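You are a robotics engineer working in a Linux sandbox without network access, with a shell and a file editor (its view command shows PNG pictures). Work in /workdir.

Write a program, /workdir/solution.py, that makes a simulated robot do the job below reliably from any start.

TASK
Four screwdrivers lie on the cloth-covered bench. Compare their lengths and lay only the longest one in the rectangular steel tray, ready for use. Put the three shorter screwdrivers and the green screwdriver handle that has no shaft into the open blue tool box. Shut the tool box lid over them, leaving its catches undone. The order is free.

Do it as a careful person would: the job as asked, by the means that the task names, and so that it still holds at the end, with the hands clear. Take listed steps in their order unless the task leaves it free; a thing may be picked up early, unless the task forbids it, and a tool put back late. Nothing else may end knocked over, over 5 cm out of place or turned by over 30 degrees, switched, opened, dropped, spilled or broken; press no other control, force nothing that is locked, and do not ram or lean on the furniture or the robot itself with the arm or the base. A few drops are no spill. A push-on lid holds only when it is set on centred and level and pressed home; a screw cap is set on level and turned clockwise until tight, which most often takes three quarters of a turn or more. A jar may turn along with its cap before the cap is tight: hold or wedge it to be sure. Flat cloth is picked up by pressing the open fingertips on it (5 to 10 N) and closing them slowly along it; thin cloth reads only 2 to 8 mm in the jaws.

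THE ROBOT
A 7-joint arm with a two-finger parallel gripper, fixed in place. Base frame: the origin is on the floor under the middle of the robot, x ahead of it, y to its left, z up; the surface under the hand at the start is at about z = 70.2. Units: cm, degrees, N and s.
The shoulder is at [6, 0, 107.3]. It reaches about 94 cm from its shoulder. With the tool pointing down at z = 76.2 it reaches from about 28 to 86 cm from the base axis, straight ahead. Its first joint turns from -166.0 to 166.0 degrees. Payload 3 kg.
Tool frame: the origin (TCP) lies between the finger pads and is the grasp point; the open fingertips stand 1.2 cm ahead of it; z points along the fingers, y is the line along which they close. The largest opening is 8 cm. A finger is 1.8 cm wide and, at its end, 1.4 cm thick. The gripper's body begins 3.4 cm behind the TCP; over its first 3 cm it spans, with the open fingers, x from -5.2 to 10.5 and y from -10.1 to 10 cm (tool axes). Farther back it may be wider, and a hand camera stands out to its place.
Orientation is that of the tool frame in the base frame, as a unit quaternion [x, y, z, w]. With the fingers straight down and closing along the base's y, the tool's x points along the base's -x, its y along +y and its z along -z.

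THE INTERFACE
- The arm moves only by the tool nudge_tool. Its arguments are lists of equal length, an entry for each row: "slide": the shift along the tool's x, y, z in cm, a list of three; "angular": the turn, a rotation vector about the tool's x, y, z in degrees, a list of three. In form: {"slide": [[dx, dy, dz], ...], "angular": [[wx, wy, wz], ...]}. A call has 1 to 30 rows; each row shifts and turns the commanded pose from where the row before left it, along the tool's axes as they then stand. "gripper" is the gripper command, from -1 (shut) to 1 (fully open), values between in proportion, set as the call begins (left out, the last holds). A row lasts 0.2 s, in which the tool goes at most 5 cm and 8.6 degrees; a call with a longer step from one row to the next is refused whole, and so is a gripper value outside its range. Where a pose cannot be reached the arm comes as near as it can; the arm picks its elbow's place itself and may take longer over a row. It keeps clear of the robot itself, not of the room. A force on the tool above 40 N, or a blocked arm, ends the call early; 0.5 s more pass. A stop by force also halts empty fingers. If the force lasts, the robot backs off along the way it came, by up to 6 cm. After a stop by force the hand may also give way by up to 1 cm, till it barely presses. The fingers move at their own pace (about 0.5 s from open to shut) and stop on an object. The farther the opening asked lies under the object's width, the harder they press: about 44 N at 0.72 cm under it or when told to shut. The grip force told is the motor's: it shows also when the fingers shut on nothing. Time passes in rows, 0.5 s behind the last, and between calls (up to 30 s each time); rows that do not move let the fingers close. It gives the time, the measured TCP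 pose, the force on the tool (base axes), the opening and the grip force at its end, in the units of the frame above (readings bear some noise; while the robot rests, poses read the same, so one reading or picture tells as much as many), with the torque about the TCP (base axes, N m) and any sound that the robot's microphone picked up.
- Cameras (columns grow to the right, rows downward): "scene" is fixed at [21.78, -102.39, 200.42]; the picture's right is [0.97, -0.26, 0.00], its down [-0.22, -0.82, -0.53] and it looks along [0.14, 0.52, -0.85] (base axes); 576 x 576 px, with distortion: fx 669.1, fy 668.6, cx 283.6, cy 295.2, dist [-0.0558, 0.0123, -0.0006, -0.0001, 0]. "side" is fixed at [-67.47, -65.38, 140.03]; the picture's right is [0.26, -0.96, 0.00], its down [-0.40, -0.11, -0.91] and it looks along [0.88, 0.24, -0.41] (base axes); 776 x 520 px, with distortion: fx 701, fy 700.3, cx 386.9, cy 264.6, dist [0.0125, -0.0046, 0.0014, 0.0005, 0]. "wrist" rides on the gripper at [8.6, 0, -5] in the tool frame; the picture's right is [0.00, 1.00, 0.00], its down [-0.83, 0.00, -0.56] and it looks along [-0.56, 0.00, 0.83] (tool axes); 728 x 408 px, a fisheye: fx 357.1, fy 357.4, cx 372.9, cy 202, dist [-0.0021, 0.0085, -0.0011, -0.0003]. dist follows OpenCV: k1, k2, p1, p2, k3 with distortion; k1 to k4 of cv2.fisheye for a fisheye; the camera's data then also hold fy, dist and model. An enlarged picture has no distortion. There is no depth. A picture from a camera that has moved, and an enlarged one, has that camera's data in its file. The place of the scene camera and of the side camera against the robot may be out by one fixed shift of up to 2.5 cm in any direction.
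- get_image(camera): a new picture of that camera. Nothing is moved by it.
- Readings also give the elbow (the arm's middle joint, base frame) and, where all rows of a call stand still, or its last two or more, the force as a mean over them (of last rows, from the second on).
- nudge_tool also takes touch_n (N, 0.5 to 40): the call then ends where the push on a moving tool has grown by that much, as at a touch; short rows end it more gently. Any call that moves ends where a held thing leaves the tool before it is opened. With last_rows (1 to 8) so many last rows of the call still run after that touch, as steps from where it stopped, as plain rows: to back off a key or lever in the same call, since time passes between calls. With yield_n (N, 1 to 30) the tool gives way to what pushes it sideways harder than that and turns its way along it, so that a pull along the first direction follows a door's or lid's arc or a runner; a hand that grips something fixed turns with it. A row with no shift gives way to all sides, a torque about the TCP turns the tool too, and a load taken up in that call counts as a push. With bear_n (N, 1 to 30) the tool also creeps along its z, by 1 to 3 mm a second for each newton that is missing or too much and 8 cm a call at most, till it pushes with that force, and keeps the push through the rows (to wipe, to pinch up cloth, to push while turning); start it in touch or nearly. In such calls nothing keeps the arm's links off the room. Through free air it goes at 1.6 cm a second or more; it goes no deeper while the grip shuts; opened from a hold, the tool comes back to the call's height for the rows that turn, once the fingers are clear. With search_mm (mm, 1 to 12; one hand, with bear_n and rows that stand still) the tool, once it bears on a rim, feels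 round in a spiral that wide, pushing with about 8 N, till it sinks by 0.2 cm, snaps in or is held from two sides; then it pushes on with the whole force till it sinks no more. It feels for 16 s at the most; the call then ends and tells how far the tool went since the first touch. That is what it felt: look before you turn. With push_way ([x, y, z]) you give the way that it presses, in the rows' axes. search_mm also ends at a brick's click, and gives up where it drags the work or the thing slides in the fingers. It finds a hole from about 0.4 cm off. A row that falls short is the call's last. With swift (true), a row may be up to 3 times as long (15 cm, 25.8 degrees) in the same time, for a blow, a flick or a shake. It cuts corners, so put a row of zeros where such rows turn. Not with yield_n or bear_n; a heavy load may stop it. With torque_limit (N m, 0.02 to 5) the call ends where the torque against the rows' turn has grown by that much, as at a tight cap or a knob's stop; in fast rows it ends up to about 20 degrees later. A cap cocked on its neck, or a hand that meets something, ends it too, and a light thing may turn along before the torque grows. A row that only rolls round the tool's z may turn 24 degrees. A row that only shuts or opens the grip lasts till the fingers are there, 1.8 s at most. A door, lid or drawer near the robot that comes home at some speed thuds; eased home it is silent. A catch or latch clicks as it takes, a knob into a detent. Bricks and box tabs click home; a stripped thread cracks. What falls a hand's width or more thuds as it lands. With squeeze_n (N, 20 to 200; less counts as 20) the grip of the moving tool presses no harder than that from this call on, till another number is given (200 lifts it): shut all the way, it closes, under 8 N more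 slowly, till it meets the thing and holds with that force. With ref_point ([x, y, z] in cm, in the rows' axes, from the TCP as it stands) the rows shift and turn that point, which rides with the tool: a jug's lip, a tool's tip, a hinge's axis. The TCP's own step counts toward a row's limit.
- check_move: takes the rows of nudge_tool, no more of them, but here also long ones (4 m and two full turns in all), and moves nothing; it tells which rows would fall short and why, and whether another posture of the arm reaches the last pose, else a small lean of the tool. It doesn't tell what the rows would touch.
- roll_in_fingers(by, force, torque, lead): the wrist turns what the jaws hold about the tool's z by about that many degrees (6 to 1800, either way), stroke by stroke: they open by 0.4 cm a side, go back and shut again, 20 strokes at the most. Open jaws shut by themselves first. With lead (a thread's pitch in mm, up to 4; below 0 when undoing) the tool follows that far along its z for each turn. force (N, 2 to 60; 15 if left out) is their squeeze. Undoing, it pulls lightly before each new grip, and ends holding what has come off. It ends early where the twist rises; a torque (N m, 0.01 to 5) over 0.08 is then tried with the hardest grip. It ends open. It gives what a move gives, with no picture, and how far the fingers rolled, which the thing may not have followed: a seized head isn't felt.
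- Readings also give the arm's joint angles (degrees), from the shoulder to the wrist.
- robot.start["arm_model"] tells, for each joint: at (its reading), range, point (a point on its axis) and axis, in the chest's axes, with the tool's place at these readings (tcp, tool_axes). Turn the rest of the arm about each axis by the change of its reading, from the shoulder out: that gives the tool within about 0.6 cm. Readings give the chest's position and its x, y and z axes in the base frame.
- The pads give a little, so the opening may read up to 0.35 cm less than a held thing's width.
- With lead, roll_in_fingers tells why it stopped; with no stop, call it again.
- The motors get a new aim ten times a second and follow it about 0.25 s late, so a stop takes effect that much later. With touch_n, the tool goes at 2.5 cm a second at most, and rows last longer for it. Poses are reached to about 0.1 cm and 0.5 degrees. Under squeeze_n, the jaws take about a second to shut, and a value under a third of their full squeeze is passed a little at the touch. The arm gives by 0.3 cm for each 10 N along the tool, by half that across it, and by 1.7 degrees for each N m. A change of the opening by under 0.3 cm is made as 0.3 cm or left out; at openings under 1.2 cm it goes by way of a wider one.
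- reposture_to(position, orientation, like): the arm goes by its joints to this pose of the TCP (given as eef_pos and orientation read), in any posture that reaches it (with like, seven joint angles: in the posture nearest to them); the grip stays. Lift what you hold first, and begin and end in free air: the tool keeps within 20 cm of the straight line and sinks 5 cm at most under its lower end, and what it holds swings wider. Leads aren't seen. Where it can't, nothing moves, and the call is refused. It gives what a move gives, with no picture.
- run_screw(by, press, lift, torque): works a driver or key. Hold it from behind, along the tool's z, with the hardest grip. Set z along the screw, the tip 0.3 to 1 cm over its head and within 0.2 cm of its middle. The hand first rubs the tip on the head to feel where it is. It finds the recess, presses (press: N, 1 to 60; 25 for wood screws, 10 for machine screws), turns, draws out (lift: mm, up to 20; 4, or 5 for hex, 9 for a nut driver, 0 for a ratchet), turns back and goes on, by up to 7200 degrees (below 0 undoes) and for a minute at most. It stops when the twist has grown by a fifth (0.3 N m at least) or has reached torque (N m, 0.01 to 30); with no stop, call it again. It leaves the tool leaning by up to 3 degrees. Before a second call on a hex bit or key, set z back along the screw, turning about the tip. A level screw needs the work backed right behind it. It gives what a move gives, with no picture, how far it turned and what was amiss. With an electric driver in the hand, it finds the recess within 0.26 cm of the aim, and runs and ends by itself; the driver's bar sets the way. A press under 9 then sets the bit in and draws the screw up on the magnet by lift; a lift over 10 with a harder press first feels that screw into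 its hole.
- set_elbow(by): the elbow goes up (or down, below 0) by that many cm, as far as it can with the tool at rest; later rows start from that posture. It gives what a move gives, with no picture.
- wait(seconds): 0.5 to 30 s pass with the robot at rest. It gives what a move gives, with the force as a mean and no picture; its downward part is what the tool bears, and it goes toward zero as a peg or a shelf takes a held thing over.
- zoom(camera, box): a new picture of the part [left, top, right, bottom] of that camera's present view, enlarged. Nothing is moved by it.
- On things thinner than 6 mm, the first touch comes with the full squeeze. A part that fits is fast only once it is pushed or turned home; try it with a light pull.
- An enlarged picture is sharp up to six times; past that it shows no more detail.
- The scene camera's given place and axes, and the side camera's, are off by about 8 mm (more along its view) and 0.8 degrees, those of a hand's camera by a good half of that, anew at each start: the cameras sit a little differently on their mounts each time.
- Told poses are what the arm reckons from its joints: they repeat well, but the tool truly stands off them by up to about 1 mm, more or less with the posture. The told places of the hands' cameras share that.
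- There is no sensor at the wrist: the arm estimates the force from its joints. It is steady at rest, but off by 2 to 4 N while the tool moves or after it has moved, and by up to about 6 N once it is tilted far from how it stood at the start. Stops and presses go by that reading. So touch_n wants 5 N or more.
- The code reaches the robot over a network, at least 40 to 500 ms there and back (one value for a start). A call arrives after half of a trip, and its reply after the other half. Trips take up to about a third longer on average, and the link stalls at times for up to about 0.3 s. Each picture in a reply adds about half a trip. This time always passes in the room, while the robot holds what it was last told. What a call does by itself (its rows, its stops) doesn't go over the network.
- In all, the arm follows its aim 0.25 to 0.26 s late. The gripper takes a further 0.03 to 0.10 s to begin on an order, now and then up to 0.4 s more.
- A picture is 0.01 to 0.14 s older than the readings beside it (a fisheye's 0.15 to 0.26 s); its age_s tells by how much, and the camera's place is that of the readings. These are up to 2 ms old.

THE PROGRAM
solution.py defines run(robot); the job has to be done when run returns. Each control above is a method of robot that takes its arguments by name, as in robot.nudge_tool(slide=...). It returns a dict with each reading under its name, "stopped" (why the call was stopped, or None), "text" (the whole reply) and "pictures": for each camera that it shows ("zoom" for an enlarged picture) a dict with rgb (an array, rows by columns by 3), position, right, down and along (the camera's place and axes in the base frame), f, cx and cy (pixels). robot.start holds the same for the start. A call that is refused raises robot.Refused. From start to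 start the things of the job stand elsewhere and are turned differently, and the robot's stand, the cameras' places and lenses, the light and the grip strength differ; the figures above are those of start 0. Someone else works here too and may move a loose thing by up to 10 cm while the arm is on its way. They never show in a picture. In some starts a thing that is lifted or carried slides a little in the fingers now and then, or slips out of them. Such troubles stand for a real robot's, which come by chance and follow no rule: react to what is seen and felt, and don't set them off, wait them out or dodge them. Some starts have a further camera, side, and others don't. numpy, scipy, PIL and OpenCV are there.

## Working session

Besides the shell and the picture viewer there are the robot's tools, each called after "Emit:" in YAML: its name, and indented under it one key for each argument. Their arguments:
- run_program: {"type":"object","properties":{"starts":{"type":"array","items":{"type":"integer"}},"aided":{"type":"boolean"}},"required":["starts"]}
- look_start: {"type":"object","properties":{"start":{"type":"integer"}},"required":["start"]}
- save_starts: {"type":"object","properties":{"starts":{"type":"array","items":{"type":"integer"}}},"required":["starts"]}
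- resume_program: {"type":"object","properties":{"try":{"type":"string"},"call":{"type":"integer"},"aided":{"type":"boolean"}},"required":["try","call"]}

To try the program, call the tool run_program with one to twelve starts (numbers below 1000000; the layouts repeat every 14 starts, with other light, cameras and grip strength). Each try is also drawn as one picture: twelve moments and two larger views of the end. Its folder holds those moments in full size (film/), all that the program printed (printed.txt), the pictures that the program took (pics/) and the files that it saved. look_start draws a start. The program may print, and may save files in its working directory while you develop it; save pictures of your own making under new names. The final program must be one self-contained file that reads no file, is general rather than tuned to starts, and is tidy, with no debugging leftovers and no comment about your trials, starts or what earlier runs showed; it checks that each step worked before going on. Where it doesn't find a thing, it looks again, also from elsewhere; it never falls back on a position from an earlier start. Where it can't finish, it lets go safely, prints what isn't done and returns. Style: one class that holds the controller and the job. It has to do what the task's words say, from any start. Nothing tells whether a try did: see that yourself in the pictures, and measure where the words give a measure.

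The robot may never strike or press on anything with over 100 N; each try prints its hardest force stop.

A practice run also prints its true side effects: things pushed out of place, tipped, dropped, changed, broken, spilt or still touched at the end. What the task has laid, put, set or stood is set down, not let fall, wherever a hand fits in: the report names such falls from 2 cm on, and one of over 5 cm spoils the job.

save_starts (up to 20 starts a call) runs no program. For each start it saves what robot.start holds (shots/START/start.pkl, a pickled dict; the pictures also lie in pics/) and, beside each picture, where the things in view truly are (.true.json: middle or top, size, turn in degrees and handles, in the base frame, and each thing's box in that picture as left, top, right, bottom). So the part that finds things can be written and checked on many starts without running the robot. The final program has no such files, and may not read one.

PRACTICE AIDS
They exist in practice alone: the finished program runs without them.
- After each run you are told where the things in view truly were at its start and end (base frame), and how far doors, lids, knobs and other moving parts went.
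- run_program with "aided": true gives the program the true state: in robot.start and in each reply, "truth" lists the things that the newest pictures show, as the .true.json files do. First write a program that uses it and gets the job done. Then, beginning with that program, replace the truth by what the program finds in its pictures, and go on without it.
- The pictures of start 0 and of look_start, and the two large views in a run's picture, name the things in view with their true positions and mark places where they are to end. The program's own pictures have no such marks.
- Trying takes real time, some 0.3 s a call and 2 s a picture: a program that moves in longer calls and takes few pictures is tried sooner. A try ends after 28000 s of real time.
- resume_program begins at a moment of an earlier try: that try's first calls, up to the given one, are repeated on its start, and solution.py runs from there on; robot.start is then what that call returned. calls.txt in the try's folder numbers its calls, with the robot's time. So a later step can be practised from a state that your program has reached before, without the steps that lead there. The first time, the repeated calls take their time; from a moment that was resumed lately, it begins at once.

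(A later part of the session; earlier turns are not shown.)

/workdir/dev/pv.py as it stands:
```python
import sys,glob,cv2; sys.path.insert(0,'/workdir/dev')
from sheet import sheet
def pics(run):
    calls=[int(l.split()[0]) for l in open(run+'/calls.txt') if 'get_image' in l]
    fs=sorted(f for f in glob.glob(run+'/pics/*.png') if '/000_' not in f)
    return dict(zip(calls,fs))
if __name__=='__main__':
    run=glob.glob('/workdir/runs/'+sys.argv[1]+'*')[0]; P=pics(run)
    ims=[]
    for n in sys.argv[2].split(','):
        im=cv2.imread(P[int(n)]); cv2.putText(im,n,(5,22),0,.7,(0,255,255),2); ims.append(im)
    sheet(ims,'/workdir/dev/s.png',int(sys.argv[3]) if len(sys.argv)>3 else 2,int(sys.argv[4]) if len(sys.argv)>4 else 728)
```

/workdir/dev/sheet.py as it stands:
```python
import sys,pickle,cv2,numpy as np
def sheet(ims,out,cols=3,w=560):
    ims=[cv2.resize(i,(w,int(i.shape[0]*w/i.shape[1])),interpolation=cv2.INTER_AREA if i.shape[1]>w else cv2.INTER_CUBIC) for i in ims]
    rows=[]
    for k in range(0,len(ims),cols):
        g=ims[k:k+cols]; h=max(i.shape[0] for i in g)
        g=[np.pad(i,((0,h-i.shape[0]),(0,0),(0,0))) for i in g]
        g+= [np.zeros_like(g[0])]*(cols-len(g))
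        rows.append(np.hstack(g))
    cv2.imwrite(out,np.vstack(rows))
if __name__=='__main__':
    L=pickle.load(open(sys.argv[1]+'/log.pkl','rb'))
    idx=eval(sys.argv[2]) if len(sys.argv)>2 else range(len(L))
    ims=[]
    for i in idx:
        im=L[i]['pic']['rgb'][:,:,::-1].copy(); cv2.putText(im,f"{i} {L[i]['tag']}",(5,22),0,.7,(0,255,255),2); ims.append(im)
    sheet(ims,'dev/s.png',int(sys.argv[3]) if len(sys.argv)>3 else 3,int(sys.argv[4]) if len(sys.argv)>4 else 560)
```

Emit:
run_program:
  starts: [64,65,66,67,68,69]
  aided: true

```text
start 64: the program ran to its end; ended at 472 s after 220 calls; force stops 0; side effects: none; picture: runs/017_start64/film.png
truly, at the start (base frame, cm): large screwdriver middle [31.8, -35.9, 71.5], turned -109.0 degrees; tool tray top [50.6, -34.1, 70.6], turned -106.0 degrees; thin screwdriver middle [32.4, -15.6, 70.9], turned 56.0 degrees; toolbox top [75.7, 4.0, 70.6], turned -90.0 degrees; short screwdriver middle [44.9, -8.9, 71.1], turned 150.0 degrees; stubby screwdriver middle [23.4, -56.1, 71.8], turned -102.0 degrees; screwdriver handle middle [44.5, -56.2, 71.3], turned -14.0 degrees; tool box lid middle [91.2, 4.0, 87.6], turned to 105.0 degrees (shut 0.0, open 105.0); steel tumbler middle [55.7, -7.0, 75.2], turned -90.0 degrees; spray bottle trigger middle [48.6, 18.8, 92.7], turned to -0.0 degrees (shut 0.0, open 20.0); tool box right catch middle [64.2, -6.0, 76.7], turned to 80.0 degrees (shut 0.0, open 80.0)
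truly, at the end (base frame, cm): large screwdriver middle [49.9, -34.9, 71.9], turned 50.0 degrees; tool tray top [50.6, -34.1, 70.6], turned -106.0 degrees; thin screwdriver middle [75.3, 9.9, 71.3], turned 12.0 degrees; short screwdriver middle [74.9, 4.8, 71.5], turned 163.0 degrees; stubby screwdriver middle [74.8, -4.0, 72.2], turned 143.0 degrees; screwdriver handle middle [73.8, 0.2, 71.7], turned 154.0 degrees; tool box lid middle [75.6, 4.0, 83.8], turned to -0.0 degrees (shut 0.0, open 105.0); spray bottle trigger middle [48.6, 18.8, 92.7], turned to -0.0 degrees (shut 0.0, open 20.0); kitchen scale tare button middle [60.1, 40.0, 89.9], slid to -0.0 (shut 0.0, open 0.2); spray bottle middle [51.8, 17.0, 83.7], turned -30.0 degrees; kitchen scale middle [68.7, 45.5, 88.9], turned -90.0 degrees; tool box left catch middle [64.3, 14.0, 76.7], turned to 80.0 degrees (shut 0.0, open 80.0)
truly, parts that move: tool box lid turns from 0 (shut) to 105 (open) degrees: 105 at the start, -0 to 105 on the way, -0 at the end; spray bottle trigger turns from 0 (shut) to 20 (open) degrees: -0 at the start, -0 to -0 on the way, -0 at the end; tool box right catch turns from 0 (shut) to 80 (open) degrees: 80 at the start, 80 to 80 on the way, 80 at the end; tool box left catch turns from 0 (shut) to 80 (open) degrees: 80 at the start, 80 to 80 on the way, 80 at the end; kitchen scale tare button slides from 0 (shut) to 2 (open) mm: -0 at the start, -0 to -0 on the way, -0 at the end; bulb switch rocker turns from -7 (shut) to 7 (open) degrees: 7 at the start, 7 to 7 on the way, 7 at the end
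.4, 18.0, 9.8] pick [-0.0, 0.0, 0.8, 0.8, 3.8] [-124.0, 8.0, 0.0] 5.38 put [71.4, 9.2, 72.5] [-168.0, 10.0, -1.0] fall 0.3 gap 1.32 33
  find 84 brown 1 1.16 [30.41, -18.1] 56.0 ([0.2, 0.3, 0.0], 0)
      T 86 thin screwdriver [32.4, -15.6, 70.9] -> [32.2, -15.4, 70.9] 55.0 2
  shut 87 1.44 41.9 [-2.0, -0.7, -0.9]
  inhand  94 [-0.1, -0.0, -0.1] 5 1.44
  find 100 brown 1 0.75 [72.29, 9.34] 13.1 ([0.4, 0.1, 0.0], 1)
  plan 100 red [24.8, 17.8, 24.8, 20.1] pick [-2.6, -3.5, 0.9, 0.8, 31.2] [-36.0, 24.0, 3.0] 0.61 put [76.9, 4.2, 72.5] [-17.0, 26.0, 1.0] fall 0.15 gap 1.23 32
  find 108 red 1 1.18 [46.57, -10.17] 149.0 ([0.3, 0.3, 0.0], -1)
  shut 111 1.95 41.9 [-0.9, -1.9, -0.1]
  inhand  118 [-0.1, 0.0, 0.1] 3 1.95
  find 124 red 1 0.81 [77.04, 4.07] 163.52 ([-0.0, 0.0, 0.0], 1)
  plan 124 green [9.5, 8.5, 7.9, 8.0] pick [-0.2, 3.8, 0.8, 0.8, 0.5] [-10.0, 20.0, -0.0] 1.8 put [74.5, -0.1, 72.4] [154.0, 22.0, -2.0] fall 0.13 gap 0.64 40
  find 132 green 1 0.88 [44.42, -56.26] -14.0 ([-0.1, -0.1, -0.0], 0)
  shut 135 2.38 41.7 [-1.0, -1.0, -1.2]
  inhand  142 [0.1, -0.0, 0.1] 2 2.38
  find 148 green 1 0.99 [73.68, 0.3] 153.34 ([0.1, -0.1, -0.0], 0)
  plan 148 blue [13.5, 5.8, 11.1, 6.2] pick [-0.1, -0.3, 0.8, 0.8, 3.8] [76.0, 19.0, 0.0] 12.86 put [76.6, -5.8, 72.9] [-32.0, 24.0, -11.0] fall 0.46 gap 0.62 45
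  find 156 blue 1 1.05 [23.76, -54.27] -101.0 ([0.2, -0.0, 0.1], 1)
  shut 159 3.51 41.8 [-1.8, -3.2, -1.9]
  inhand  166 [-0.3, -0.1, 0.1] 13 3.47
      T 168 stubby screwdriver [74.3, -4.2, 72.8] -> [74.6, -4.0, 72.2] 143.0 22
  find 172 blue 1 1.09 [75.92, -5.23] 144.04 ([0.3, 0.2, 0.1], 1)
  tray 181 0.54 [50.42, -34.09, 73.0] 74.0
  find 181 yellow 2 1.24 [46.13, -39.19] 49.21 ([0.1, 0.1, -0.0], -1)
  find 189 brown 2 0.91 [72.13, 9.34] 12.1 ([0.3, 0.1, 0.0], 0)
  find 189 red 2 1.26 [76.95, 4.16] 163.52 ([0.1, -0.0, 0.0], 1)
  find 189 green 2 0.88 [73.43, 0.3] 153.34 ([0.3, 0.0, -0.0], 0)
  find 189 blue 2 1.08 [76.26, -5.32] 144.04 ([-0.0, 0.1, 0.1], 1)
  box 198 [75.67, 4.01, 269.92, 104.34] 3 [(3.7, 0.1)]
  lidplan 198 [44.2, 31.5, 16.2, 15.5] 3.41 [89.55, -6.01, 98.23] [-0.0, 39.0, 0.0] [-0.0, 23.0, 0.0]
  shut 206 3.59 16.9 [-4.9, -0.3, 1.0]
      T 207 tool box lid [91.4, 4.0, 87.5] -> [75.8, 4.0, 84.2] 2.5 
      T 208 tool box lid [75.8, 4.0, 84.2] -> [75.6, 4.0, 83.8] -0.0 
   SOUND 208 heard: thud
  box 220 [75.58, 3.96, 270.53, 3.69] 3 [(7.7, 0.21)]
cloth [32.0, 33.0, 32.0]
end 220 472.2 881.26 [-0.12, 0.16, -0.78, -0.2, 0.19, -0.29] 70.2

start 65: the program ran to its end; ended at 182 s after 96 calls; force stops 1, the hardest at 40 N; side effects: black screwdriver is still touched; picture: runs/017_start65/film.png
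truly, at the start (base frame, cm): large screwdriver middle [21.8, -28.2, 71.5], turned -95.0 degrees; tool tray top [54.0, -27.2, 70.6], turned 0.0 degrees; thin screwdriver middle [31.6, -33.4, 70.9], turned 80.0 degrees; short screwdriver middle [39.6, -11.7, 71.1], turned 161.0 degrees; stubby screwdriver middle [46.7, -43.1, 71.8], turned -109.0 degrees; screwdriver handle middle [30.7, -58.4, 71.3], turned -13.0 degrees; tool box lid middle [64.6, 8.3, 87.6], turned to 105.0 degrees (shut 0.0, open 105.0); bulb switch rocker middle [86.8, 0.0, 134.3], turned to 7.0 degrees (shut -7.0, open 7.0)
truly, at the end (base frame, cm): large screwdriver middle [54.3, -27.7, 71.9], turned 155.0 degrees; tool tray top [54.0, -27.2, 70.6], turned 0.0 degrees; thin screwdriver middle [75.2, -11.2, 90.1], turned -87.0 degrees; toolbox top [80.1, 9.6, 70.6], turned 95.0 degrees; short screwdriver middle [39.6, -11.7, 71.1], turned 161.0 degrees; stubby screwdriver middle [46.7, -43.1, 71.8], turned -109.0 degrees; screwdriver handle middle [30.7, -58.4, 71.3], turned -13.0 degrees; tool box lid middle [64.6, 8.3, 87.6], turned to 105.0 degrees (shut 0.0, open 105.0); tool box left catch middle [92.4, 0.6, 76.7], turned to 80.0 degrees (shut 0.0, open 80.0); steel tumbler middle [59.0, -4.0, 75.2], turned -90.0 degrees; tool box middle [80.2, 9.6, 75.0], turned 95.0 degrees; steel plate middle [63.5, 5.5, 70.4], turned -87.0 degrees; cloth bag middle [86.8, -32.3, 82.4]; grease tin middle [53.0, 6.0, 71.6], turned -80.0 degrees; tool box right catch middle [90.7, 20.5, 76.7], turned to 80.0 degrees (shut 0.0, open 80.0); spray bottle middle [55.0, 20.0, 83.7], turned -30.0 degrees
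truly, parts that move: tool box lid turns from 0 (shut) to 105 (open) degrees: 105 at the start, 105 to 105 on the way, 105 at the end; bulb switch rocker turns from -7 (shut) to 7 (open) degrees: 7 at the start, 7 to 7 on the way, 7 at the end; spray bottle trigger turns from 0 (shut) to 20 (open) degrees: -0 at the start, -0 to -0 on the way, -0 at the end; kitchen scale tare button slides from 0 (shut) to 2 (open) mm: -0 at the start, -0 to -0 on the way, -0 at the end; tool box left catch turns from 0 (shut) to 80 (open) degrees: 80 at the start, 80 to 80 on the way, 80 at the end; tool box right catch turns from 0 (shut) to 80 (open) degrees: 80 at the start, 80 to 80 on the way, 80 at the end
 0.0 31.4 [-0.2, 0.2, 0.0]
  box 57 [80.05, 9.31, 94.43, 104.26] 10 [(22.2, 0.19)]
  tray 57 0.8 [53.92, -27.43, 73.0] -1.0
  find 57 yellow 16 1.09 [22.25, -22.35] -95.0 ([-0.0, -0.1, 0.4], 0)
  find 57 brown 16 1.01 [30.91, -36.76] 80.0 ([-0.0, 0.1, 0.4], 0)
  find 57 red 16 1.13 [41.83, -12.51] 162.0 ([-0.0, 0.0, 0.4], 1)
  find 57 green 16 0.77 [30.75, -58.35] -12.0 ([0.0, 0.1, 0.4], 1)
  find 57 blue 16 1.13 [47.17, -41.26] -113.0 ([0.2, -0.2, 0.5], -4)
  length yellow 22.9
  length brown 14.1
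  length red 10.6
  length blue 9.1
  plan 57 yellow [2.2, 1.7, 2.5, 2.0] pick [-0.1, -0.0, 0.8, 0.8, -11.2] [85.0, 4.0, 0.0] 4.55 put [59.1, -29.9, 72.0] [-25.0, 4.0, -0.0] fall 0.01 gap 1.54 42
  find 64 yellow 1 0.95 [22.25, -22.52] -94.0 ([0.2, -0.0, -0.0], 1)
  shut 67 2.81 40.9 [0.3, 1.8, 4.2]
  inhand  75 [-0.1, -0.1, -0.2] 4 2.77
  glide short 76 0.25 [0.0, 0.5, 5.2]
  glide short 79 0.3 [1.3, 0.4, 0.2]
  find 81 yellow 1 1.1 [58.93, -29.99] 153.6 ([0.7, 0.1, -0.0], -1)
  plan 81 brown [29.3, 34.7, 35.2, 30.2] pick [0.2, 0.1, 0.8, 0.8, -5.1] [80.0, 1.0, 0.0] 4.41 put [75.3, 17.0, 76.7] [-29.0, -23.0, -5.0] fall 2.84 gap 0.75 32
  find 88 brown 1 1.1 [30.91, -37.1] 80.0 ([-0.4, 0.0, 0.0], 0)
  shut 91 1.41 41.3 [-0.9, 1.1, 0.8]
The brown tool: there is no free way.
  plan 92 brown [28.8, 38.9] pick put [75.6, 17.1, 76.7] [-34.0, -23.0, -7.0] fall 2.85 gap 0.8 32
  tight way 92 [19.0, 0.0] [0.0, 0.0] 66.73 0.12
   STOP 96 reposture_to the force on the tool passed its limit at 40 N (the readings are from after the stop); the commanded pose is now the measured one [75.16, -6.38, 92.18] [-1.0, 1.5, 0.1] 1.22
The brown tool: the arm was stopped on its way (the force on the tool passed its limit at 40 N (the readings are from after the stop); the commanded pose is now the measured one).
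  plan 96 brown [28.8, 38.9] pick put [75.6, 17.2, 76.7] [-35.0, -23.0, -8.0] fall 2.84 gap 0.84 29
The brown tool: there is no free way.
  plan 96 brown [28.8, 38.9] pick put [75.6, 17.1, 76.8] [-35.0, -23.0, -7.0] fall 2.85 gap 0.81 32
The brown tool: there is no free way.
  plan 96 brown [28.8, 38.9] pick put [75.6, 17.1, 76.7] [-34.0, -23.0, -7.0] fall 2.85 gap 0.81 32
The brown tool: there is no free way.
  plan 96 brown [28.8, 38.9] pick put [75.6, 17.1, 76.8] [-35.0, -23.0, -7.0] fall 2.85 gap 0.82 32
The brown tool: there is no free way.
Not done: the brown tool could not be set down.
cloth [39.0, 39.0, 36.0]
end 96 182.1 440.77 [-0.3, 0.3, 1.22, 0.21, 0.07, -0.33] 70.2

start 66: the program ran to its end; ended at 465 s after 227 calls; force stops 0; side effects: none; picture: runs/017_start66/film.png
truly, at the start (base frame, cm): large screwdriver middle [32.7, -34.2, 71.5], turned -90.0 degrees; tool tray top [62.9, -46.0, 70.6], turned -133.0 degrees; thin screwdriver middle [42.5, -46.3, 70.9], turned -61.0 degrees; toolbox top [84.0, -7.8, 70.6], turned -90.0 degrees; short screwdriver middle [50.6, -26.4, 71.1], turned 5.0 degrees; stubby screwdriver middle [31.5, -77.2, 71.8], turned -20.0 degrees; screwdriver handle middle [45.9, -72.0, 71.3], turned -162.0 degrees; tool box lid middle [97.7, -7.8, 88.8], turned to 92.6 degrees (shut 0.0, open 105.0)
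truly, at the end (base frame, cm): large screwdriver middle [62.8, -46.0, 71.9], turned 72.0 degrees; tool tray top [62.9, -46.0, 70.6], turned -133.0 degrees; thin screwdriver middle [83.8, -1.8, 71.3], turned -15.0 degrees; short screwdriver middle [83.4, -8.8, 71.5], turned 20.0 degrees; stubby screwdriver middle [86.4, -16.5, 72.2], turned 35.0 degrees; screwdriver handle middle [81.9, -13.4, 71.7], turned -178.0 degrees; tool box lid middle [84.0, -8.1, 83.8], turned to -0.0 degrees (shut 0.0, open 105.0); spray bottle trigger middle [56.8, 7.1, 92.7], turned to -0.0 degrees (shut 0.0, open 20.0); kitchen scale tare button middle [65.1, 25.0, 89.9], slid to -0.0 (shut 0.0, open 0.2); kitchen scale middle [73.7, 30.5, 88.9], turned -90.0 degrees; spray bottle middle [60.0, 5.2, 83.7], turned -30.0 degrees; tool box left catch middle [72.6, 1.7, 76.7], turned to 80.0 degrees (shut 0.0, open 80.0)
truly, parts that move: tool box lid turns from 0 (shut) to 105 (open) degrees: 92.6 at the start, -0 to 92.7 on the way, -0 at the end; spray bottle trigger turns from 0 (shut) to 20 (open) degrees: -0 at the start, -0 to -0 on the way, -0 at the end; tool box right catch turns from 0 (shut) to 80 (open) degrees: 80 at the start, 80 to 80 on the way, 80 at the end; tool box left catch turns from 0 (shut) to 80 (open) degrees: 80 at the start, 80 to 80 on the way, 80 at the end; kitchen scale tare button slides from 0 (shut) to 2 (open) mm: -0 at the start, -0 to -0 on the way, -0 at the end
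], 0)
  plan 130 green [20.2, 21.2, 17.8, 16.6] pick [-10.7, -0.2, 0.7, 0.8, 0.4] [-161.0, -1.0, 11.0] 5.22 put [81.0, -13.4, 72.9] [-177.0, 3.0, -1.0] fall 0.38 gap 0.16 40
  find 139 green 1 0.93 [45.92, -71.93] 18.0 ([-0.0, -0.1, -0.0], -180)
  shut 142 2.31 22.7 [-0.8, 1.9, 0.0]
  inhand  150 [0.1, -0.1, 0.0] 16 2.31
      T 152 screwdriver handle [81.6, -13.4, 72.1] -> [81.6, -13.1, 71.7] -179.0 0
  find 156 green 1 0.97 [82.03, -13.03] 2.23 ([-0.4, -0.1, -0.0], -179)
  plan 156 blue [17.4, 17.8, 13.2, 8.9] pick [0.0, -1.0, 0.8, 0.8, 2.2] [164.0, -6.0, -0.0] 20.23 put [83.9, -17.5, 74.3] [-142.0, 11.0, 13.0] fall 1.37 gap 0.73 39
  find 164 blue 1 0.91 [30.08, -76.6] -21.0 ([0.6, 0.1, 0.1], -1)
  shut 167 3.52 22.8 [-0.3, 2.2, 1.3]
  inhand  175 [-0.4, 0.0, 0.0] 20 3.52
      T 177 stubby screwdriver [85.9, -15.8, 73.8] -> [86.1, -16.3, 72.2] 34.0 0
  find 181 blue 1 0.9 [84.6, -17.32] 35.22 ([0.3, -0.0, 0.1], 1)
  tray 188 0.35 [61.67, -44.92, 73.0] 47.0
  find 188 yellow 2 1.26 [61.0, -51.65] 72.14 ([-0.1, -0.0, -0.0], 0)
  find 196 brown 2 0.91 [80.5, -0.67] -15.6 ([0.1, -0.1, 0.0], 0)
  find 196 red 2 1.14 [80.81, -9.2] 18.49 ([-0.0, 0.1, 0.0], -1)
  find 196 green 2 0.88 [81.36, -13.11] 1.23 ([0.2, 0.0, -0.0], -180)
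  find 196 blue 2 0.95 [84.18, -17.57] 35.22 ([-0.2, 0.0, 0.1], 1)
  box 205 [84.03, -7.84, 270.3, 93.76] 3 [(2.8, 0.12)]
  lidplan 205 [43.0, 31.5, 16.4, 13.2] 4.65 [94.58, -17.79, 98.9] [0.0, 36.0, 0.0] [0.0, 25.0, 0.0]
  shut 213 3.6 19.6 [2.7, -0.7, 3.0]
      T 214 thin screwdriver [83.7, -1.5, 71.3] -> [83.8, -1.8, 71.3] -15.0 0
      T 214 short screwdriver [83.0, -8.5, 71.5] -> [83.4, -8.8, 71.5] 20.0 0
      T 214 stubby screwdriver [86.1, -16.3, 72.2] -> [86.4, -16.5, 72.2] 35.0 0
      T 214 screwdriver handle [81.6, -13.1, 71.7] -> [81.9, -13.4, 71.7] -178.0 0
      T 214 tool box lid [97.7, -7.8, 88.8] -> [84.0, -8.1, 83.8] -0.0 
      T 214 tool box right catch [72.5, -17.8, 76.7] -> [72.9, -18.3, 76.7] 80.0 
      T 214 tool box [83.9, -7.8, 75.0] -> [84.2, -8.1, 75.0] -89.0 0
      T 214 tool box left catch [72.5, 2.2, 76.7] -> [72.5, 1.7, 76.7] 80.0 
   STOP 214 nudge_tool stopped in row 26: the held thing left the tool; the commanded pose is now the measured one [74.75, -17.86, 85.82] [-0.2, -0.3, 0.5] 1.29
   SOUND 214 heard: thud
  glide short 214 3.6 [-0.2, -0.3, 0.5]
  box 227 [84.01, -8.41, 270.95, 1.23] 3 [(6.9, 0.14)]
cloth [38.0, 39.0, 38.0]
end 227 465.2 869.22 [-0.17, -0.16, -0.74, -0.12, 0.23, -0.03] 70.2

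start 67: the program ran to its end; ended at 1042 s after 546 calls; force stops 0; side effects: none; picture: runs/017_start67/film.png
truly, at the start (base frame, cm): large screwdriver middle [27.4, -41.9, 71.5], turned 102.0 degrees; tool tray top [60.1, -29.5, 70.6], turned -102.0 degrees; thin screwdriver middle [25.8, -24.9, 70.9], turned -168.0 degrees; toolbox top [79.0, 6.0, 70.6], turned -90.0 degrees; short screwdriver middle [32.1, -13.9, 71.1], turned -138.0 degrees; stubby screwdriver middle [48.2, -62.2, 71.8], turned -130.0 degrees; screwdriver handle middle [26.6, -68.7, 71.3], turned 170.0 degrees; tool box lid middle [92.7, 6.0, 88.8], turned to 92.6 degrees (shut 0.0, open 105.0)
truly, at the end (base frame, cm): large screwdriver middle [59.7, -29.8, 71.9], turned -126.0 degrees; tool tray top [60.1, -29.5, 70.6], turned -102.0 degrees; thin screwdriver middle [25.8, -24.9, 70.9], turned -168.0 degrees; toolbox top [79.0, 6.0, 70.6], turned -90.0 degrees; short screwdriver middle [78.4, 8.2, 71.5], turned 4.0 degrees; stubby screwdriver middle [77.3, -0.6, 72.2], turned 2.0 degrees; screwdriver handle middle [79.7, 3.5, 71.7], turned 162.0 degrees; tool box lid middle [92.7, 6.0, 88.8], turned to 92.6 degrees (shut 0.0, open 105.0); tool box right catch middle [67.5, -4.0, 76.7], turned to 80.0 degrees (shut 0.0, open 80.0); tool box middle [78.9, 6.0, 75.0], turned -90.0 degrees; tool box left catch middle [67.5, 16.0, 76.7], turned to 80.0 degrees (shut 0.0, open 80.0); steel tumbler middle [59.0, -5.0, 75.2], turned -90.0 degrees; steel plate middle [63.5, 4.5, 70.4], turned -87.0 degrees; spray bottle middle [55.0, 19.0, 83.7], turned -30.0 degrees; spray bottle trigger middle [51.8, 20.9, 92.7], turned to -0.0 degrees (shut 0.0, open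 20.0); grease tin middle [53.0, 5.0, 71.6], turned -80.0 degrees
truly, parts that move: tool box lid turns from 0 (shut) to 105 (open) degrees: 92.6 at the start, 92.6 to 92.6 on the way, 92.6 at the end; tool box right catch turns from 0 (shut) to 80 (open) degrees: 80 at the start, 80 to 80 on the way, 80 at the end; spray bottle trigger turns from 0 (shut) to 20 (open) degrees: -0 at the start, -0 to -0 on the way, -0 at the end; tool box left catch turns from 0 (shut) to 80 (open) degrees: 80 at the start, 80 to 80 on the way, 80 at the end; kitchen scale tare button slides from 0 (shut) to 2 (open) mm: -0 at the start, -0 to -0 on the way, -0 at the end; bulb switch rocker turns from -7 (shut) to 7 (open) degrees: 7 at the start, 7 to 7 on the way, 7 at the end
4.7, 12.7, 72.6] [171.0, 13.0, -7.0] fall 0.32 gap 1.05 45
  find 432 brown 1 0.63 [28.66, -24.35] -168.0 ([0.5, 0.1, 0.0], 0)
The brown tool: it is not where it was.
  find 445 brown 3 0.93 [29.08, -24.18] -168.0 ([0.0, -0.0, 0.0], 0)
  length brown 14.0
  plan 445 brown [20.9, 17.3, 18.5, 11.7] pick [-0.6, 0.2, 0.8, 0.7, 23.3] [12.0, 11.0, 1.0] 6.85 put [74.8, 12.3, 72.4] [172.0, 13.0, -5.0] fall 0.25 gap 0.65 45
  find 451 brown 1 0.49 [28.66, -24.35] -168.0 ([0.5, 0.1, 0.0], 0)
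The brown tool: it is not where it was.
  find 465 brown 3 0.94 [29.08, -24.18] -168.0 ([0.0, -0.0, 0.0], 0)
  length brown 14.1
  plan 465 brown [20.6, 16.3, 18.3, 11.8] pick [0.1, -0.2, 0.7, 0.7, -23.2] [12.0, 13.0, -0.0] 18.15 put [74.5, 12.2, 72.4] [170.0, 15.0, -5.0] fall 0.19 gap 0.57 45
  find 474 brown 1 0.55 [28.66, -24.35] -168.0 ([0.5, 0.1, 0.0], 0)
The brown tool: it is not where it was.
  find 485 brown 3 0.88 [29.0, -24.18] -168.0 ([0.1, -0.0, 0.0], 0)
  length brown 14.0
  plan 485 brown [21.2, 17.1, 18.5, 12.0] pick [-0.1, -0.1, 0.7, 0.8, -9.7] [12.0, 12.0, 0.0] 18.69 put [74.8, 12.1, 72.4] [178.0, 12.0, -1.0] fall 0.19 gap 0.54 43
  find 493 brown 1 0.51 [28.66, -24.35] -168.0 ([0.5, 0.1, 0.0], 0)
The brown tool: it is not where it was.
  find 506 brown 3 0.91 [29.08, -24.18] -168.0 ([0.0, -0.0, 0.0], 0)
  length brown 14.0
  plan 506 brown [20.7, 20.5, 18.6, 11.7] pick [-0.3, -0.7, 0.8, 0.8, -12.5] [11.0, 12.0, 0.0] 17.38 put [74.7, 12.2, 72.5] [172.0, 14.0, -2.0] fall 0.28 gap 0.73 43
  find 514 brown 1 0.56 [28.66, -24.35] -168.0 ([0.5, 0.1, 0.0], 0)
The brown tool: it is not where it was.
  find 525 brown 3 0.9 [29.08, -24.18] -168.0 ([0.0, -0.0, 0.0], 0)
  length brown 14.1
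  plan 525 brown [21.0, 17.7, 18.6, 11.7] pick [-1.4, 0.2, 0.8, 0.7, -1.6] [12.0, 12.0, 1.0] 15.36 put [74.3, 12.6, 72.4] [171.0, 13.0, -3.0] fall 0.18 gap 0.95 45
  find 531 brown 1 0.64 [28.66, -24.35] -168.0 ([0.5, 0.1, 0.0], 0)
The brown tool: it is not where it was.
  tray 540 0.63 [59.92, -29.66, 73.0] 78.0
  find 540 yellow 2 1.25 [63.04, -25.09] -125.34 ([0.1, -0.1, -0.0], 1)
  find 546 brown 2 -0.06 [24.28, -28.98] -209.0 ([5.7, 3.7, 0.0], -41)
  find 546 red 2 1.24 [75.98, 8.0] 3.63 ([-0.1, -0.0, 0.0], 0)
  find 546 green 2 0.64 [79.65, 3.53] -17.17 ([0.1, -0.0, -0.0], -179)
  find 546 blue 2 0.9 [75.15, -0.86] 3.58 ([-0.1, -0.2, 0.1], 2)
Not done: a tool does not lie where it belongs.
cloth [33.0, 33.0, 31.0]
end 546 1041.3 1718.95 [-0.06, 0.23, 0.17, -0.13, 0.31, -0.32] 70.2

start 68: the program ran to its end; ended at 476 s after 220 calls; force stops 0; side effects: none; picture: runs/017_start68/film.png
truly, at the start (base frame, cm): large screwdriver middle [37.2, -30.5, 71.5], turned 84.0 degrees; tool tray top [59.4, -30.0, 70.6], turned -89.0 degrees; thin screwdriver middle [31.0, -49.3, 70.9], turned 140.0 degrees; toolbox top [84.0, -0.1, 70.6], turned -90.0 degrees; short screwdriver middle [43.3, -22.0, 71.1], turned 87.0 degrees; stubby screwdriver middle [37.6, -77.5, 71.8], turned 150.0 degrees; screwdriver handle middle [45.2, -47.4, 71.3], turned -63.0 degrees; tool box lid middle [97.7, -0.1, 88.8], turned to 92.6 degrees (shut 0.0, open 105.0); spray bottle trigger middle [56.8, 14.7, 92.7], turned to -0.0 degrees (shut 0.0, open 20.0)
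truly, at the end (base frame, cm): large screwdriver middle [59.1, -30.8, 71.8], turned 66.0 degrees; tool tray top [59.4, -30.0, 70.6], turned -89.0 degrees; thin screwdriver middle [83.3, 5.2, 71.3], turned 23.0 degrees; short screwdriver middle [83.1, 0.2, 71.5], turned 12.0 degrees; stubby screwdriver middle [83.3, -9.4, 72.2], turned 150.0 degrees; screwdriver handle middle [84.7, -4.9, 71.7], turned -18.0 degrees; tool box lid middle [83.8, -0.2, 83.8], turned to -0.0 degrees (shut 0.0, open 105.0); spray bottle trigger middle [56.8, 14.7, 92.7], turned to -0.0 degrees (shut 0.0, open 20.0); spray bottle middle [60.0, 12.9, 83.7], turned -30.0 degrees; kitchen scale tare button middle [65.1, 40.0, 89.9], slid to -0.0 (shut 0.0, open 0.2); bulb switch rocker middle [91.8, 0.0, 134.3], turned to 7.0 degrees (shut -7.0, open 7.0); tool box left catch middle [72.5, 9.7, 76.7], turned to 80.0 degrees (shut 0.0, open 80.0); kitchen scale middle [73.7, 45.5, 88.9], turned -90.0 degrees
truly, parts that move: tool box lid turns from 0 (shut) to 105 (open) degrees: 92.6 at the start, -0 to 92.8 on the way, -0 at the end; spray bottle trigger turns from 0 (shut) to 20 (open) degrees: -0 at the start, -0 to -0 on the way, -0 at the end; tool box right catch turns from 0 (shut) to 80 (open) degrees: 80 at the start, 80 to 80 on the way, 80 at the end; tool box left catch turns from 0 (shut) to 80 (open) degrees: 80 at the start, 80 to 80 on the way, 80 at the end; kitchen scale tare button slides from 0 (shut) to 2 (open) mm: -0 at the start, -0 to -0 on the way, -0 at the end; bulb switch rocker turns from -7 (shut) to 7 (open) degrees: 7 at the start, 7 to 7 on the way, 7 at the end
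3.32, -51.34] 140.0 ([0.3, 0.1, 0.0], 0)
  shut 85 1.4 43.8 [-0.7, 0.8, 0.2]
  inhand  92 [-0.3, -0.0, -0.5] 27 1.24
      T 94 thin screwdriver [83.2, 5.3, 71.9] -> [83.3, 5.3, 71.3] 23.0 0
  find 98 brown 1 0.7 [80.57, 4.1] 24.45 ([0.4, -0.0, 0.0], 1)
  plan 98 red [11.5, 13.0, 16.5, 7.0] pick [-0.0, -0.0, 0.8, 0.8, -3.1] [-92.0, 5.0, 0.0] 1.88 put [79.9, -0.5, 72.6] [-169.0, 9.0, -3.0] fall 0.37 gap 0.51 40
  find 105 red 1 1.26 [43.09, -23.84] 87.0 ([0.5, 0.1, 0.0], 0)
  shut 108 1.92 44.6 [0.2, 0.9, 0.8]
  inhand  115 [-0.4, 0.0, -0.1] 17 1.86
      T 117 short screwdriver [83.0, 0.1, 71.7] -> [83.0, 0.3, 71.5] 12.0 0
  find 121 red 1 1.06 [80.96, -0.11] 12.25 ([0.3, 0.0, 0.0], 0)
  plan 121 green [9.3, 10.2, 9.9, 9.9] pick [0.6, -0.2, 0.7, 0.7, 4.0] [-63.0, 23.0, 1.0] 1.79 put [84.4, -4.7, 72.3] [-18.0, 23.0, -1.0] fall 0.01 gap 0.99 32
  find 129 green 1 0.9 [45.08, -47.34] -63.0 ([-0.1, -0.1, -0.0], 0)
  shut 132 2.38 44.1 [-0.2, 0.4, 0.7]
  inhand  138 [0.2, 0.0, 0.0] 2 2.38
  find 144 green 1 0.72 [84.53, -4.82] -18.92 ([-0.1, -0.0, -0.0], 0)
  plan 144 blue [26.1, 12.7, 33.7, 15.9] pick [6.4, -10.1, 0.7, 0.8, 19.7] [-43.0, 27.0, -7.0] 13.68 put [85.2, -10.2, 73.1] [-33.0, 30.0, -11.0] fall 0.27 gap 0.19 45
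  find 154 blue 1 1.03 [39.16, -78.42] 150.0 ([0.3, 0.0, 0.1], 0)
  shut 157 3.6 43.0 [0.0, -0.3, -0.8]
  inhand  166 [-0.3, 0.4, -0.0] 5 3.6
      T 168 stubby screwdriver [83.2, -9.1, 72.6] -> [83.2, -9.2, 72.2] 149.0 0
  find 172 blue 1 1.03 [84.81, -10.28] 147.96 ([0.2, 0.1, 0.1], -1)
  tray 179 0.58 [59.25, -30.09, 73.0] 91.0
  find 179 yellow 2 1.19 [56.77, -36.12] 65.73 ([0.0, -0.0, 0.1], 0)
  find 187 brown 2 0.75 [80.23, 3.93] 23.45 ([0.0, -0.1, 0.0], 0)
  find 187 red 2 1.2 [80.62, -0.2] 11.25 ([-0.1, 0.0, 0.0], -1)
  find 187 green 2 0.95 [84.69, -4.9] -18.92 ([0.1, -0.1, -0.0], 0)
  find 187 blue 2 1.05 [84.98, -10.61] 146.96 ([-0.1, 0.3, 0.1], -2)
  box 197 [83.95, -0.15, 270.06, 93.12] 3 [(2.5, 0.1)]
  lidplan 197 [43.6, 29.2, 15.6, 12.6] 5.16 [94.27, -10.14, 98.92] [0.0, 35.0, 0.0] [0.0, 27.0, 0.0]
  shut 206 3.58 17.5 [0.7, 0.5, 3.8]
      T 207 tool box lid [97.7, -0.1, 88.7] -> [83.8, -0.2, 83.8] -0.0 
   STOP 207 nudge_tool stopped in row 29: the held thing left the tool; the commanded pose is now the measured one [74.08, -10.22, 82.25] [0.4, -0.5, 0.7] 2.26
   SOUND 207 heard: thud
  box 220 [83.78, -0.2, 270.51, 1.53] 3 [(6.8, 0.16)]
cloth [38.0, 38.0, 36.0]
end 220 476.2 883.4 [-0.02, -0.18, 0.86, -0.15, 0.05, 0.05] 70.2

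start 69: the program ran to its end; ended at 509 s after 236 calls; force stops 0; side effects: none; picture: runs/017_start69/film.png
truly, at the start (base frame, cm): large screwdriver middle [26.7, -26.2, 71.5], turned -93.0 degrees; tool tray top [57.2, -25.3, 70.6], turned 84.0 degrees; thin screwdriver middle [37.7, -29.4, 70.9], turned -72.0 degrees; toolbox top [75.7, 9.0, 70.6], turned -90.0 degrees; short screwdriver middle [44.8, -3.1, 71.1], turned 155.0 degrees; stubby screwdriver middle [37.5, -64.3, 71.8], turned -68.0 degrees; screwdriver handle middle [28.2, -50.5, 71.3], turned -129.0 degrees; tool box lid middle [91.2, 9.0, 87.6], turned to 105.0 degrees (shut 0.0, open 105.0); spray bottle trigger middle [48.5, 23.9, 92.7], turned to -0.0 degrees (shut 0.0, open 20.0); spray bottle middle [51.7, 22.0, 83.7], turned -30.0 degrees; grease brush middle [36.7, 10.0, 70.8], turned -78.0 degrees; grease tin middle [49.7, 8.0, 71.6], turned -80.0 degrees; steel tumbler middle [55.7, -2.0, 75.2], turned -90.0 degrees; tool box right catch middle [64.2, -1.0, 76.7], turned to 80.0 degrees (shut 0.0, open 80.0); steel parts dish middle [25.2, 17.0, 72.3], turned -90.0 degrees; tool box left catch middle [64.2, 19.0, 76.7], turned to 80.0 degrees (shut 0.0, open 80.0)
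truly, at the end (base frame, cm): large screwdriver middle [56.7, -26.2, 71.9], turned 61.0 degrees; tool tray top [57.2, -25.3, 70.6], turned 84.0 degrees; thin screwdriver middle [75.4, 15.0, 71.3], turned 13.0 degrees; short screwdriver middle [74.7, 11.0, 71.5], turned 32.0 degrees; stubby screwdriver middle [76.7, 1.6, 72.2], turned 35.0 degrees; screwdriver handle middle [75.6, 6.1, 71.7], turned -157.0 degrees; tool box lid middle [75.6, 9.0, 83.8], turned to -0.0 degrees (shut 0.0, open 105.0); spray bottle trigger middle [48.5, 23.9, 92.7], turned to -0.0 degrees (shut 0.0, open 20.0); kitchen scale tare button middle [60.1, 45.0, 89.9], slid to -0.0 (shut 0.0, open 0.2); spray bottle middle [51.7, 22.0, 83.7], turned -30.0 degrees; tool box left catch middle [64.3, 18.9, 76.7], turned to 80.0 degrees (shut 0.0, open 80.0); kitchen scale middle [68.7, 50.5, 88.9], turned -90.0 degrees
truly, parts that move: tool box lid turns from 0 (shut) to 105 (open) degrees: 105 at the start, -0 to 105 on the way, -0 at the end; spray bottle trigger turns from 0 (shut) to 20 (open) degrees: -0 at the start, -0 to -0 on the way, -0 at the end; tool box right catch turns from 0 (shut) to 80 (open) degrees: 80 at the start, 80 to 80 on the way, 80 at the end; tool box left catch turns from 0 (shut) to 80 (open) degrees: 80 at the start, 80 to 80 on the way, 80 at the end; kitchen scale tare button slides from 0 (shut) to 2 (open) mm: -0 at the start, -0 to -0 on the way, -0 at the end
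, 0.7, 19.1] [-39.0, 28.0, 3.0] 0.38 put [72.9, 9.7, 72.4] [-151.0, 27.0, 3.0] fall 0.13 gap 0.93 41
  find 120 red 1 1.3 [46.75, -4.09] 155.0 ([0.2, 0.1, 0.0], 0)
   STOP 121 nudge_tool stopped in row 10: the force on the tool changed by as much as was asked; the commanded pose now lies on the row's line, as far along as the tool got [46.74, -4.07, 71.91] [-0.7, 2.9, 0.5] 4.07
      T 122 short screwdriver [44.8, -3.1, 71.1] -> [45.1, -2.8, 71.2] 144.0 9
  shut 123 1.94 24.9 [-0.6, 2.9, 0.6]
  inhand  131 [-0.3, 0.1, -0.0] 9 1.94
      T 133 short screwdriver [74.6, 10.7, 71.6] -> [74.5, 11.0, 71.5] 31.0 0
  find 137 red 1 1.08 [72.57, 9.78] 31.25 ([0.1, -0.1, 0.0], 0)
  plan 137 green [6.3, 6.3, 6.0, 5.9] pick [0.2, -0.0, 0.8, 0.8, -0.2] [-130.0, 18.0, -0.0] 4.2 put [75.3, 5.9, 72.4] [-159.0, 20.0, 3.0] fall 0.21 gap 0.63 40
  find 145 green 1 0.9 [28.17, -50.42] 50.0 ([-0.0, -0.1, -0.0], 179)
  shut 148 2.39 24.8 [-0.4, 0.5, -0.8]
  inhand  156 [-0.2, 0.1, -0.0] 4 2.39
  find 162 green 1 1.0 [75.47, 6.17] 22.33 ([-0.1, -0.0, -0.0], 179)
  plan 162 blue [5.1, 4.8, 6.7, 2.5] pick [0.2, -0.1, 0.8, 0.7, -0.5] [112.0, 19.0, -0.0] 6.21 put [74.1, -0.0, 72.7] [-146.0, 22.0, 5.0] fall 0.31 gap 0.49 41
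  find 172 blue 1 1.05 [36.75, -62.76] -67.0 ([0.4, -0.1, 0.1], 1)
  shut 175 3.53 25.0 [-1.1, -0.7, -0.7]
  inhand  184 [-0.3, -0.0, -0.0] 6 3.53
      T 186 stubby screwdriver [76.4, 1.7, 72.6] -> [76.7, 1.3, 72.3] 35.0 13
      T 188 stubby screwdriver [76.7, 1.3, 72.3] -> [76.4, 1.6, 72.2] 35.0 0
  find 190 blue 1 0.97 [74.95, 0.57] 35.49 ([0.3, -0.0, 0.1], 0)
  tray 197 0.48 [57.08, -25.35, 73.0] 84.0
  find 197 yellow 2 1.19 [53.83, -31.23] 60.62 ([0.1, 0.1, -0.0], 0)
  find 205 brown 2 0.91 [72.15, 14.38] 12.31 ([0.2, 0.1, 0.0], -1)
  find 205 red 2 1.06 [72.4, 9.7] 31.25 ([-0.1, -0.0, 0.0], 0)
  find 205 green 2 0.92 [75.31, 6.09] 22.33 ([0.1, -0.0, -0.0], 179)
  find 205 blue 2 0.98 [74.53, 0.32] 35.49 ([-0.2, 0.0, 0.1], 0)
  box 214 [75.54, 8.94, 269.81, 104.47] 3 [(3.8, 0.11)]
  lidplan 214 [44.6, 32.5, 15.3, 15.2] 5.28 [89.44, -1.11, 98.22] [-0.0, 39.0, 0.0] [-0.0, 28.0, 0.0]
  glide short 220 0.3 [-6.3, 2.2, 3.6]
  shut 222 3.57 19.6 [-5.5, 3.8, 3.9]
      T 223 tool box lid [91.4, 9.1, 87.5] -> [76.0, 9.0, 84.5] 4.5 
      T 224 tool box lid [76.0, 9.0, 84.5] -> [75.6, 9.0, 83.8] -0.0 
   SOUND 224 heard: thud
  box 236 [75.49, 8.86, 270.62, 4.02] 3 [(8.0, 0.2)]
cloth [34.0, 34.0, 33.0]
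end 236 508.4 893.71 [0.15, 0.16, -0.2, 0.44, -0.39, 0.01] 70.2
```

```bash
cd /workdir; python3 dev/ev.py 017_start64 017_start66 017_start68 017_start69 | cut -c1-170; python3 dev/pv.py 017_start67 451,445; cp dev/s.png /tmp/a.png
```

```text
== 017_start64
  inhand  70 [-0.8, -0.0, -0.0] 0 2.81 | shut 65 2.81 42.1 [-
end 220 472.2 881.26 [-0.12, 0.16, -0.78, -0.2, 0.19, -0.29] 70.2
== 017_start66
  find 76 yellow 1 0.55 [61.68, -50.66] 74.14 ([1.1, -0.4, -0.0], 2)
   STOP 214 nudge_tool stopped in row 26: the held thing left the tool [74.75, -17.86, 85.82] [-0.2, -0.3, 0.5] 1.29
end 227 465.2 869.22 [-0.17, -0.16, -0.74, -0.12, 0.23, -0.03] 70.2
== 017_start68
  inhand  92 [-0.3, -0.0, -0.5] 27 1.24 | shut 85 1.4 43.8 [-0
  inhand  166 [-0.3, 0.4, -0.0] 5 3.6 | shut 157 3.6 43.0 [0
   STOP 207 nudge_tool stopped in row 29: the held thing left the tool [74.08, -10.22, 82.25] [0.4, -0.5, 0.7] 2.26
end 220 476.2 883.4 [-0.02, -0.18, 0.86, -0.15, 0.05, 0.05] 70.2
== 017_start69
  plan 113 red [29.0, 21.5, 31.1, 20.7] pick [-2.9, -12.0, 0.8, 0.7, 19.1] [-39.0, 28.0, 3.0] 0.38 put [72.9, 9.7, 72.4] [-151.0, 27.0, 3.0] fall 0.13 gap 0.93 41
   STOP 121 nudge_tool stopped in row 10: force [46.74, -4.07, 71.91] [-0.7, 2.9, 0.5] 4.07
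end 236 508.4 893.71 [0.15, 0.16, -0.2, 0.44, -0.39, 0.01] 70.2
```

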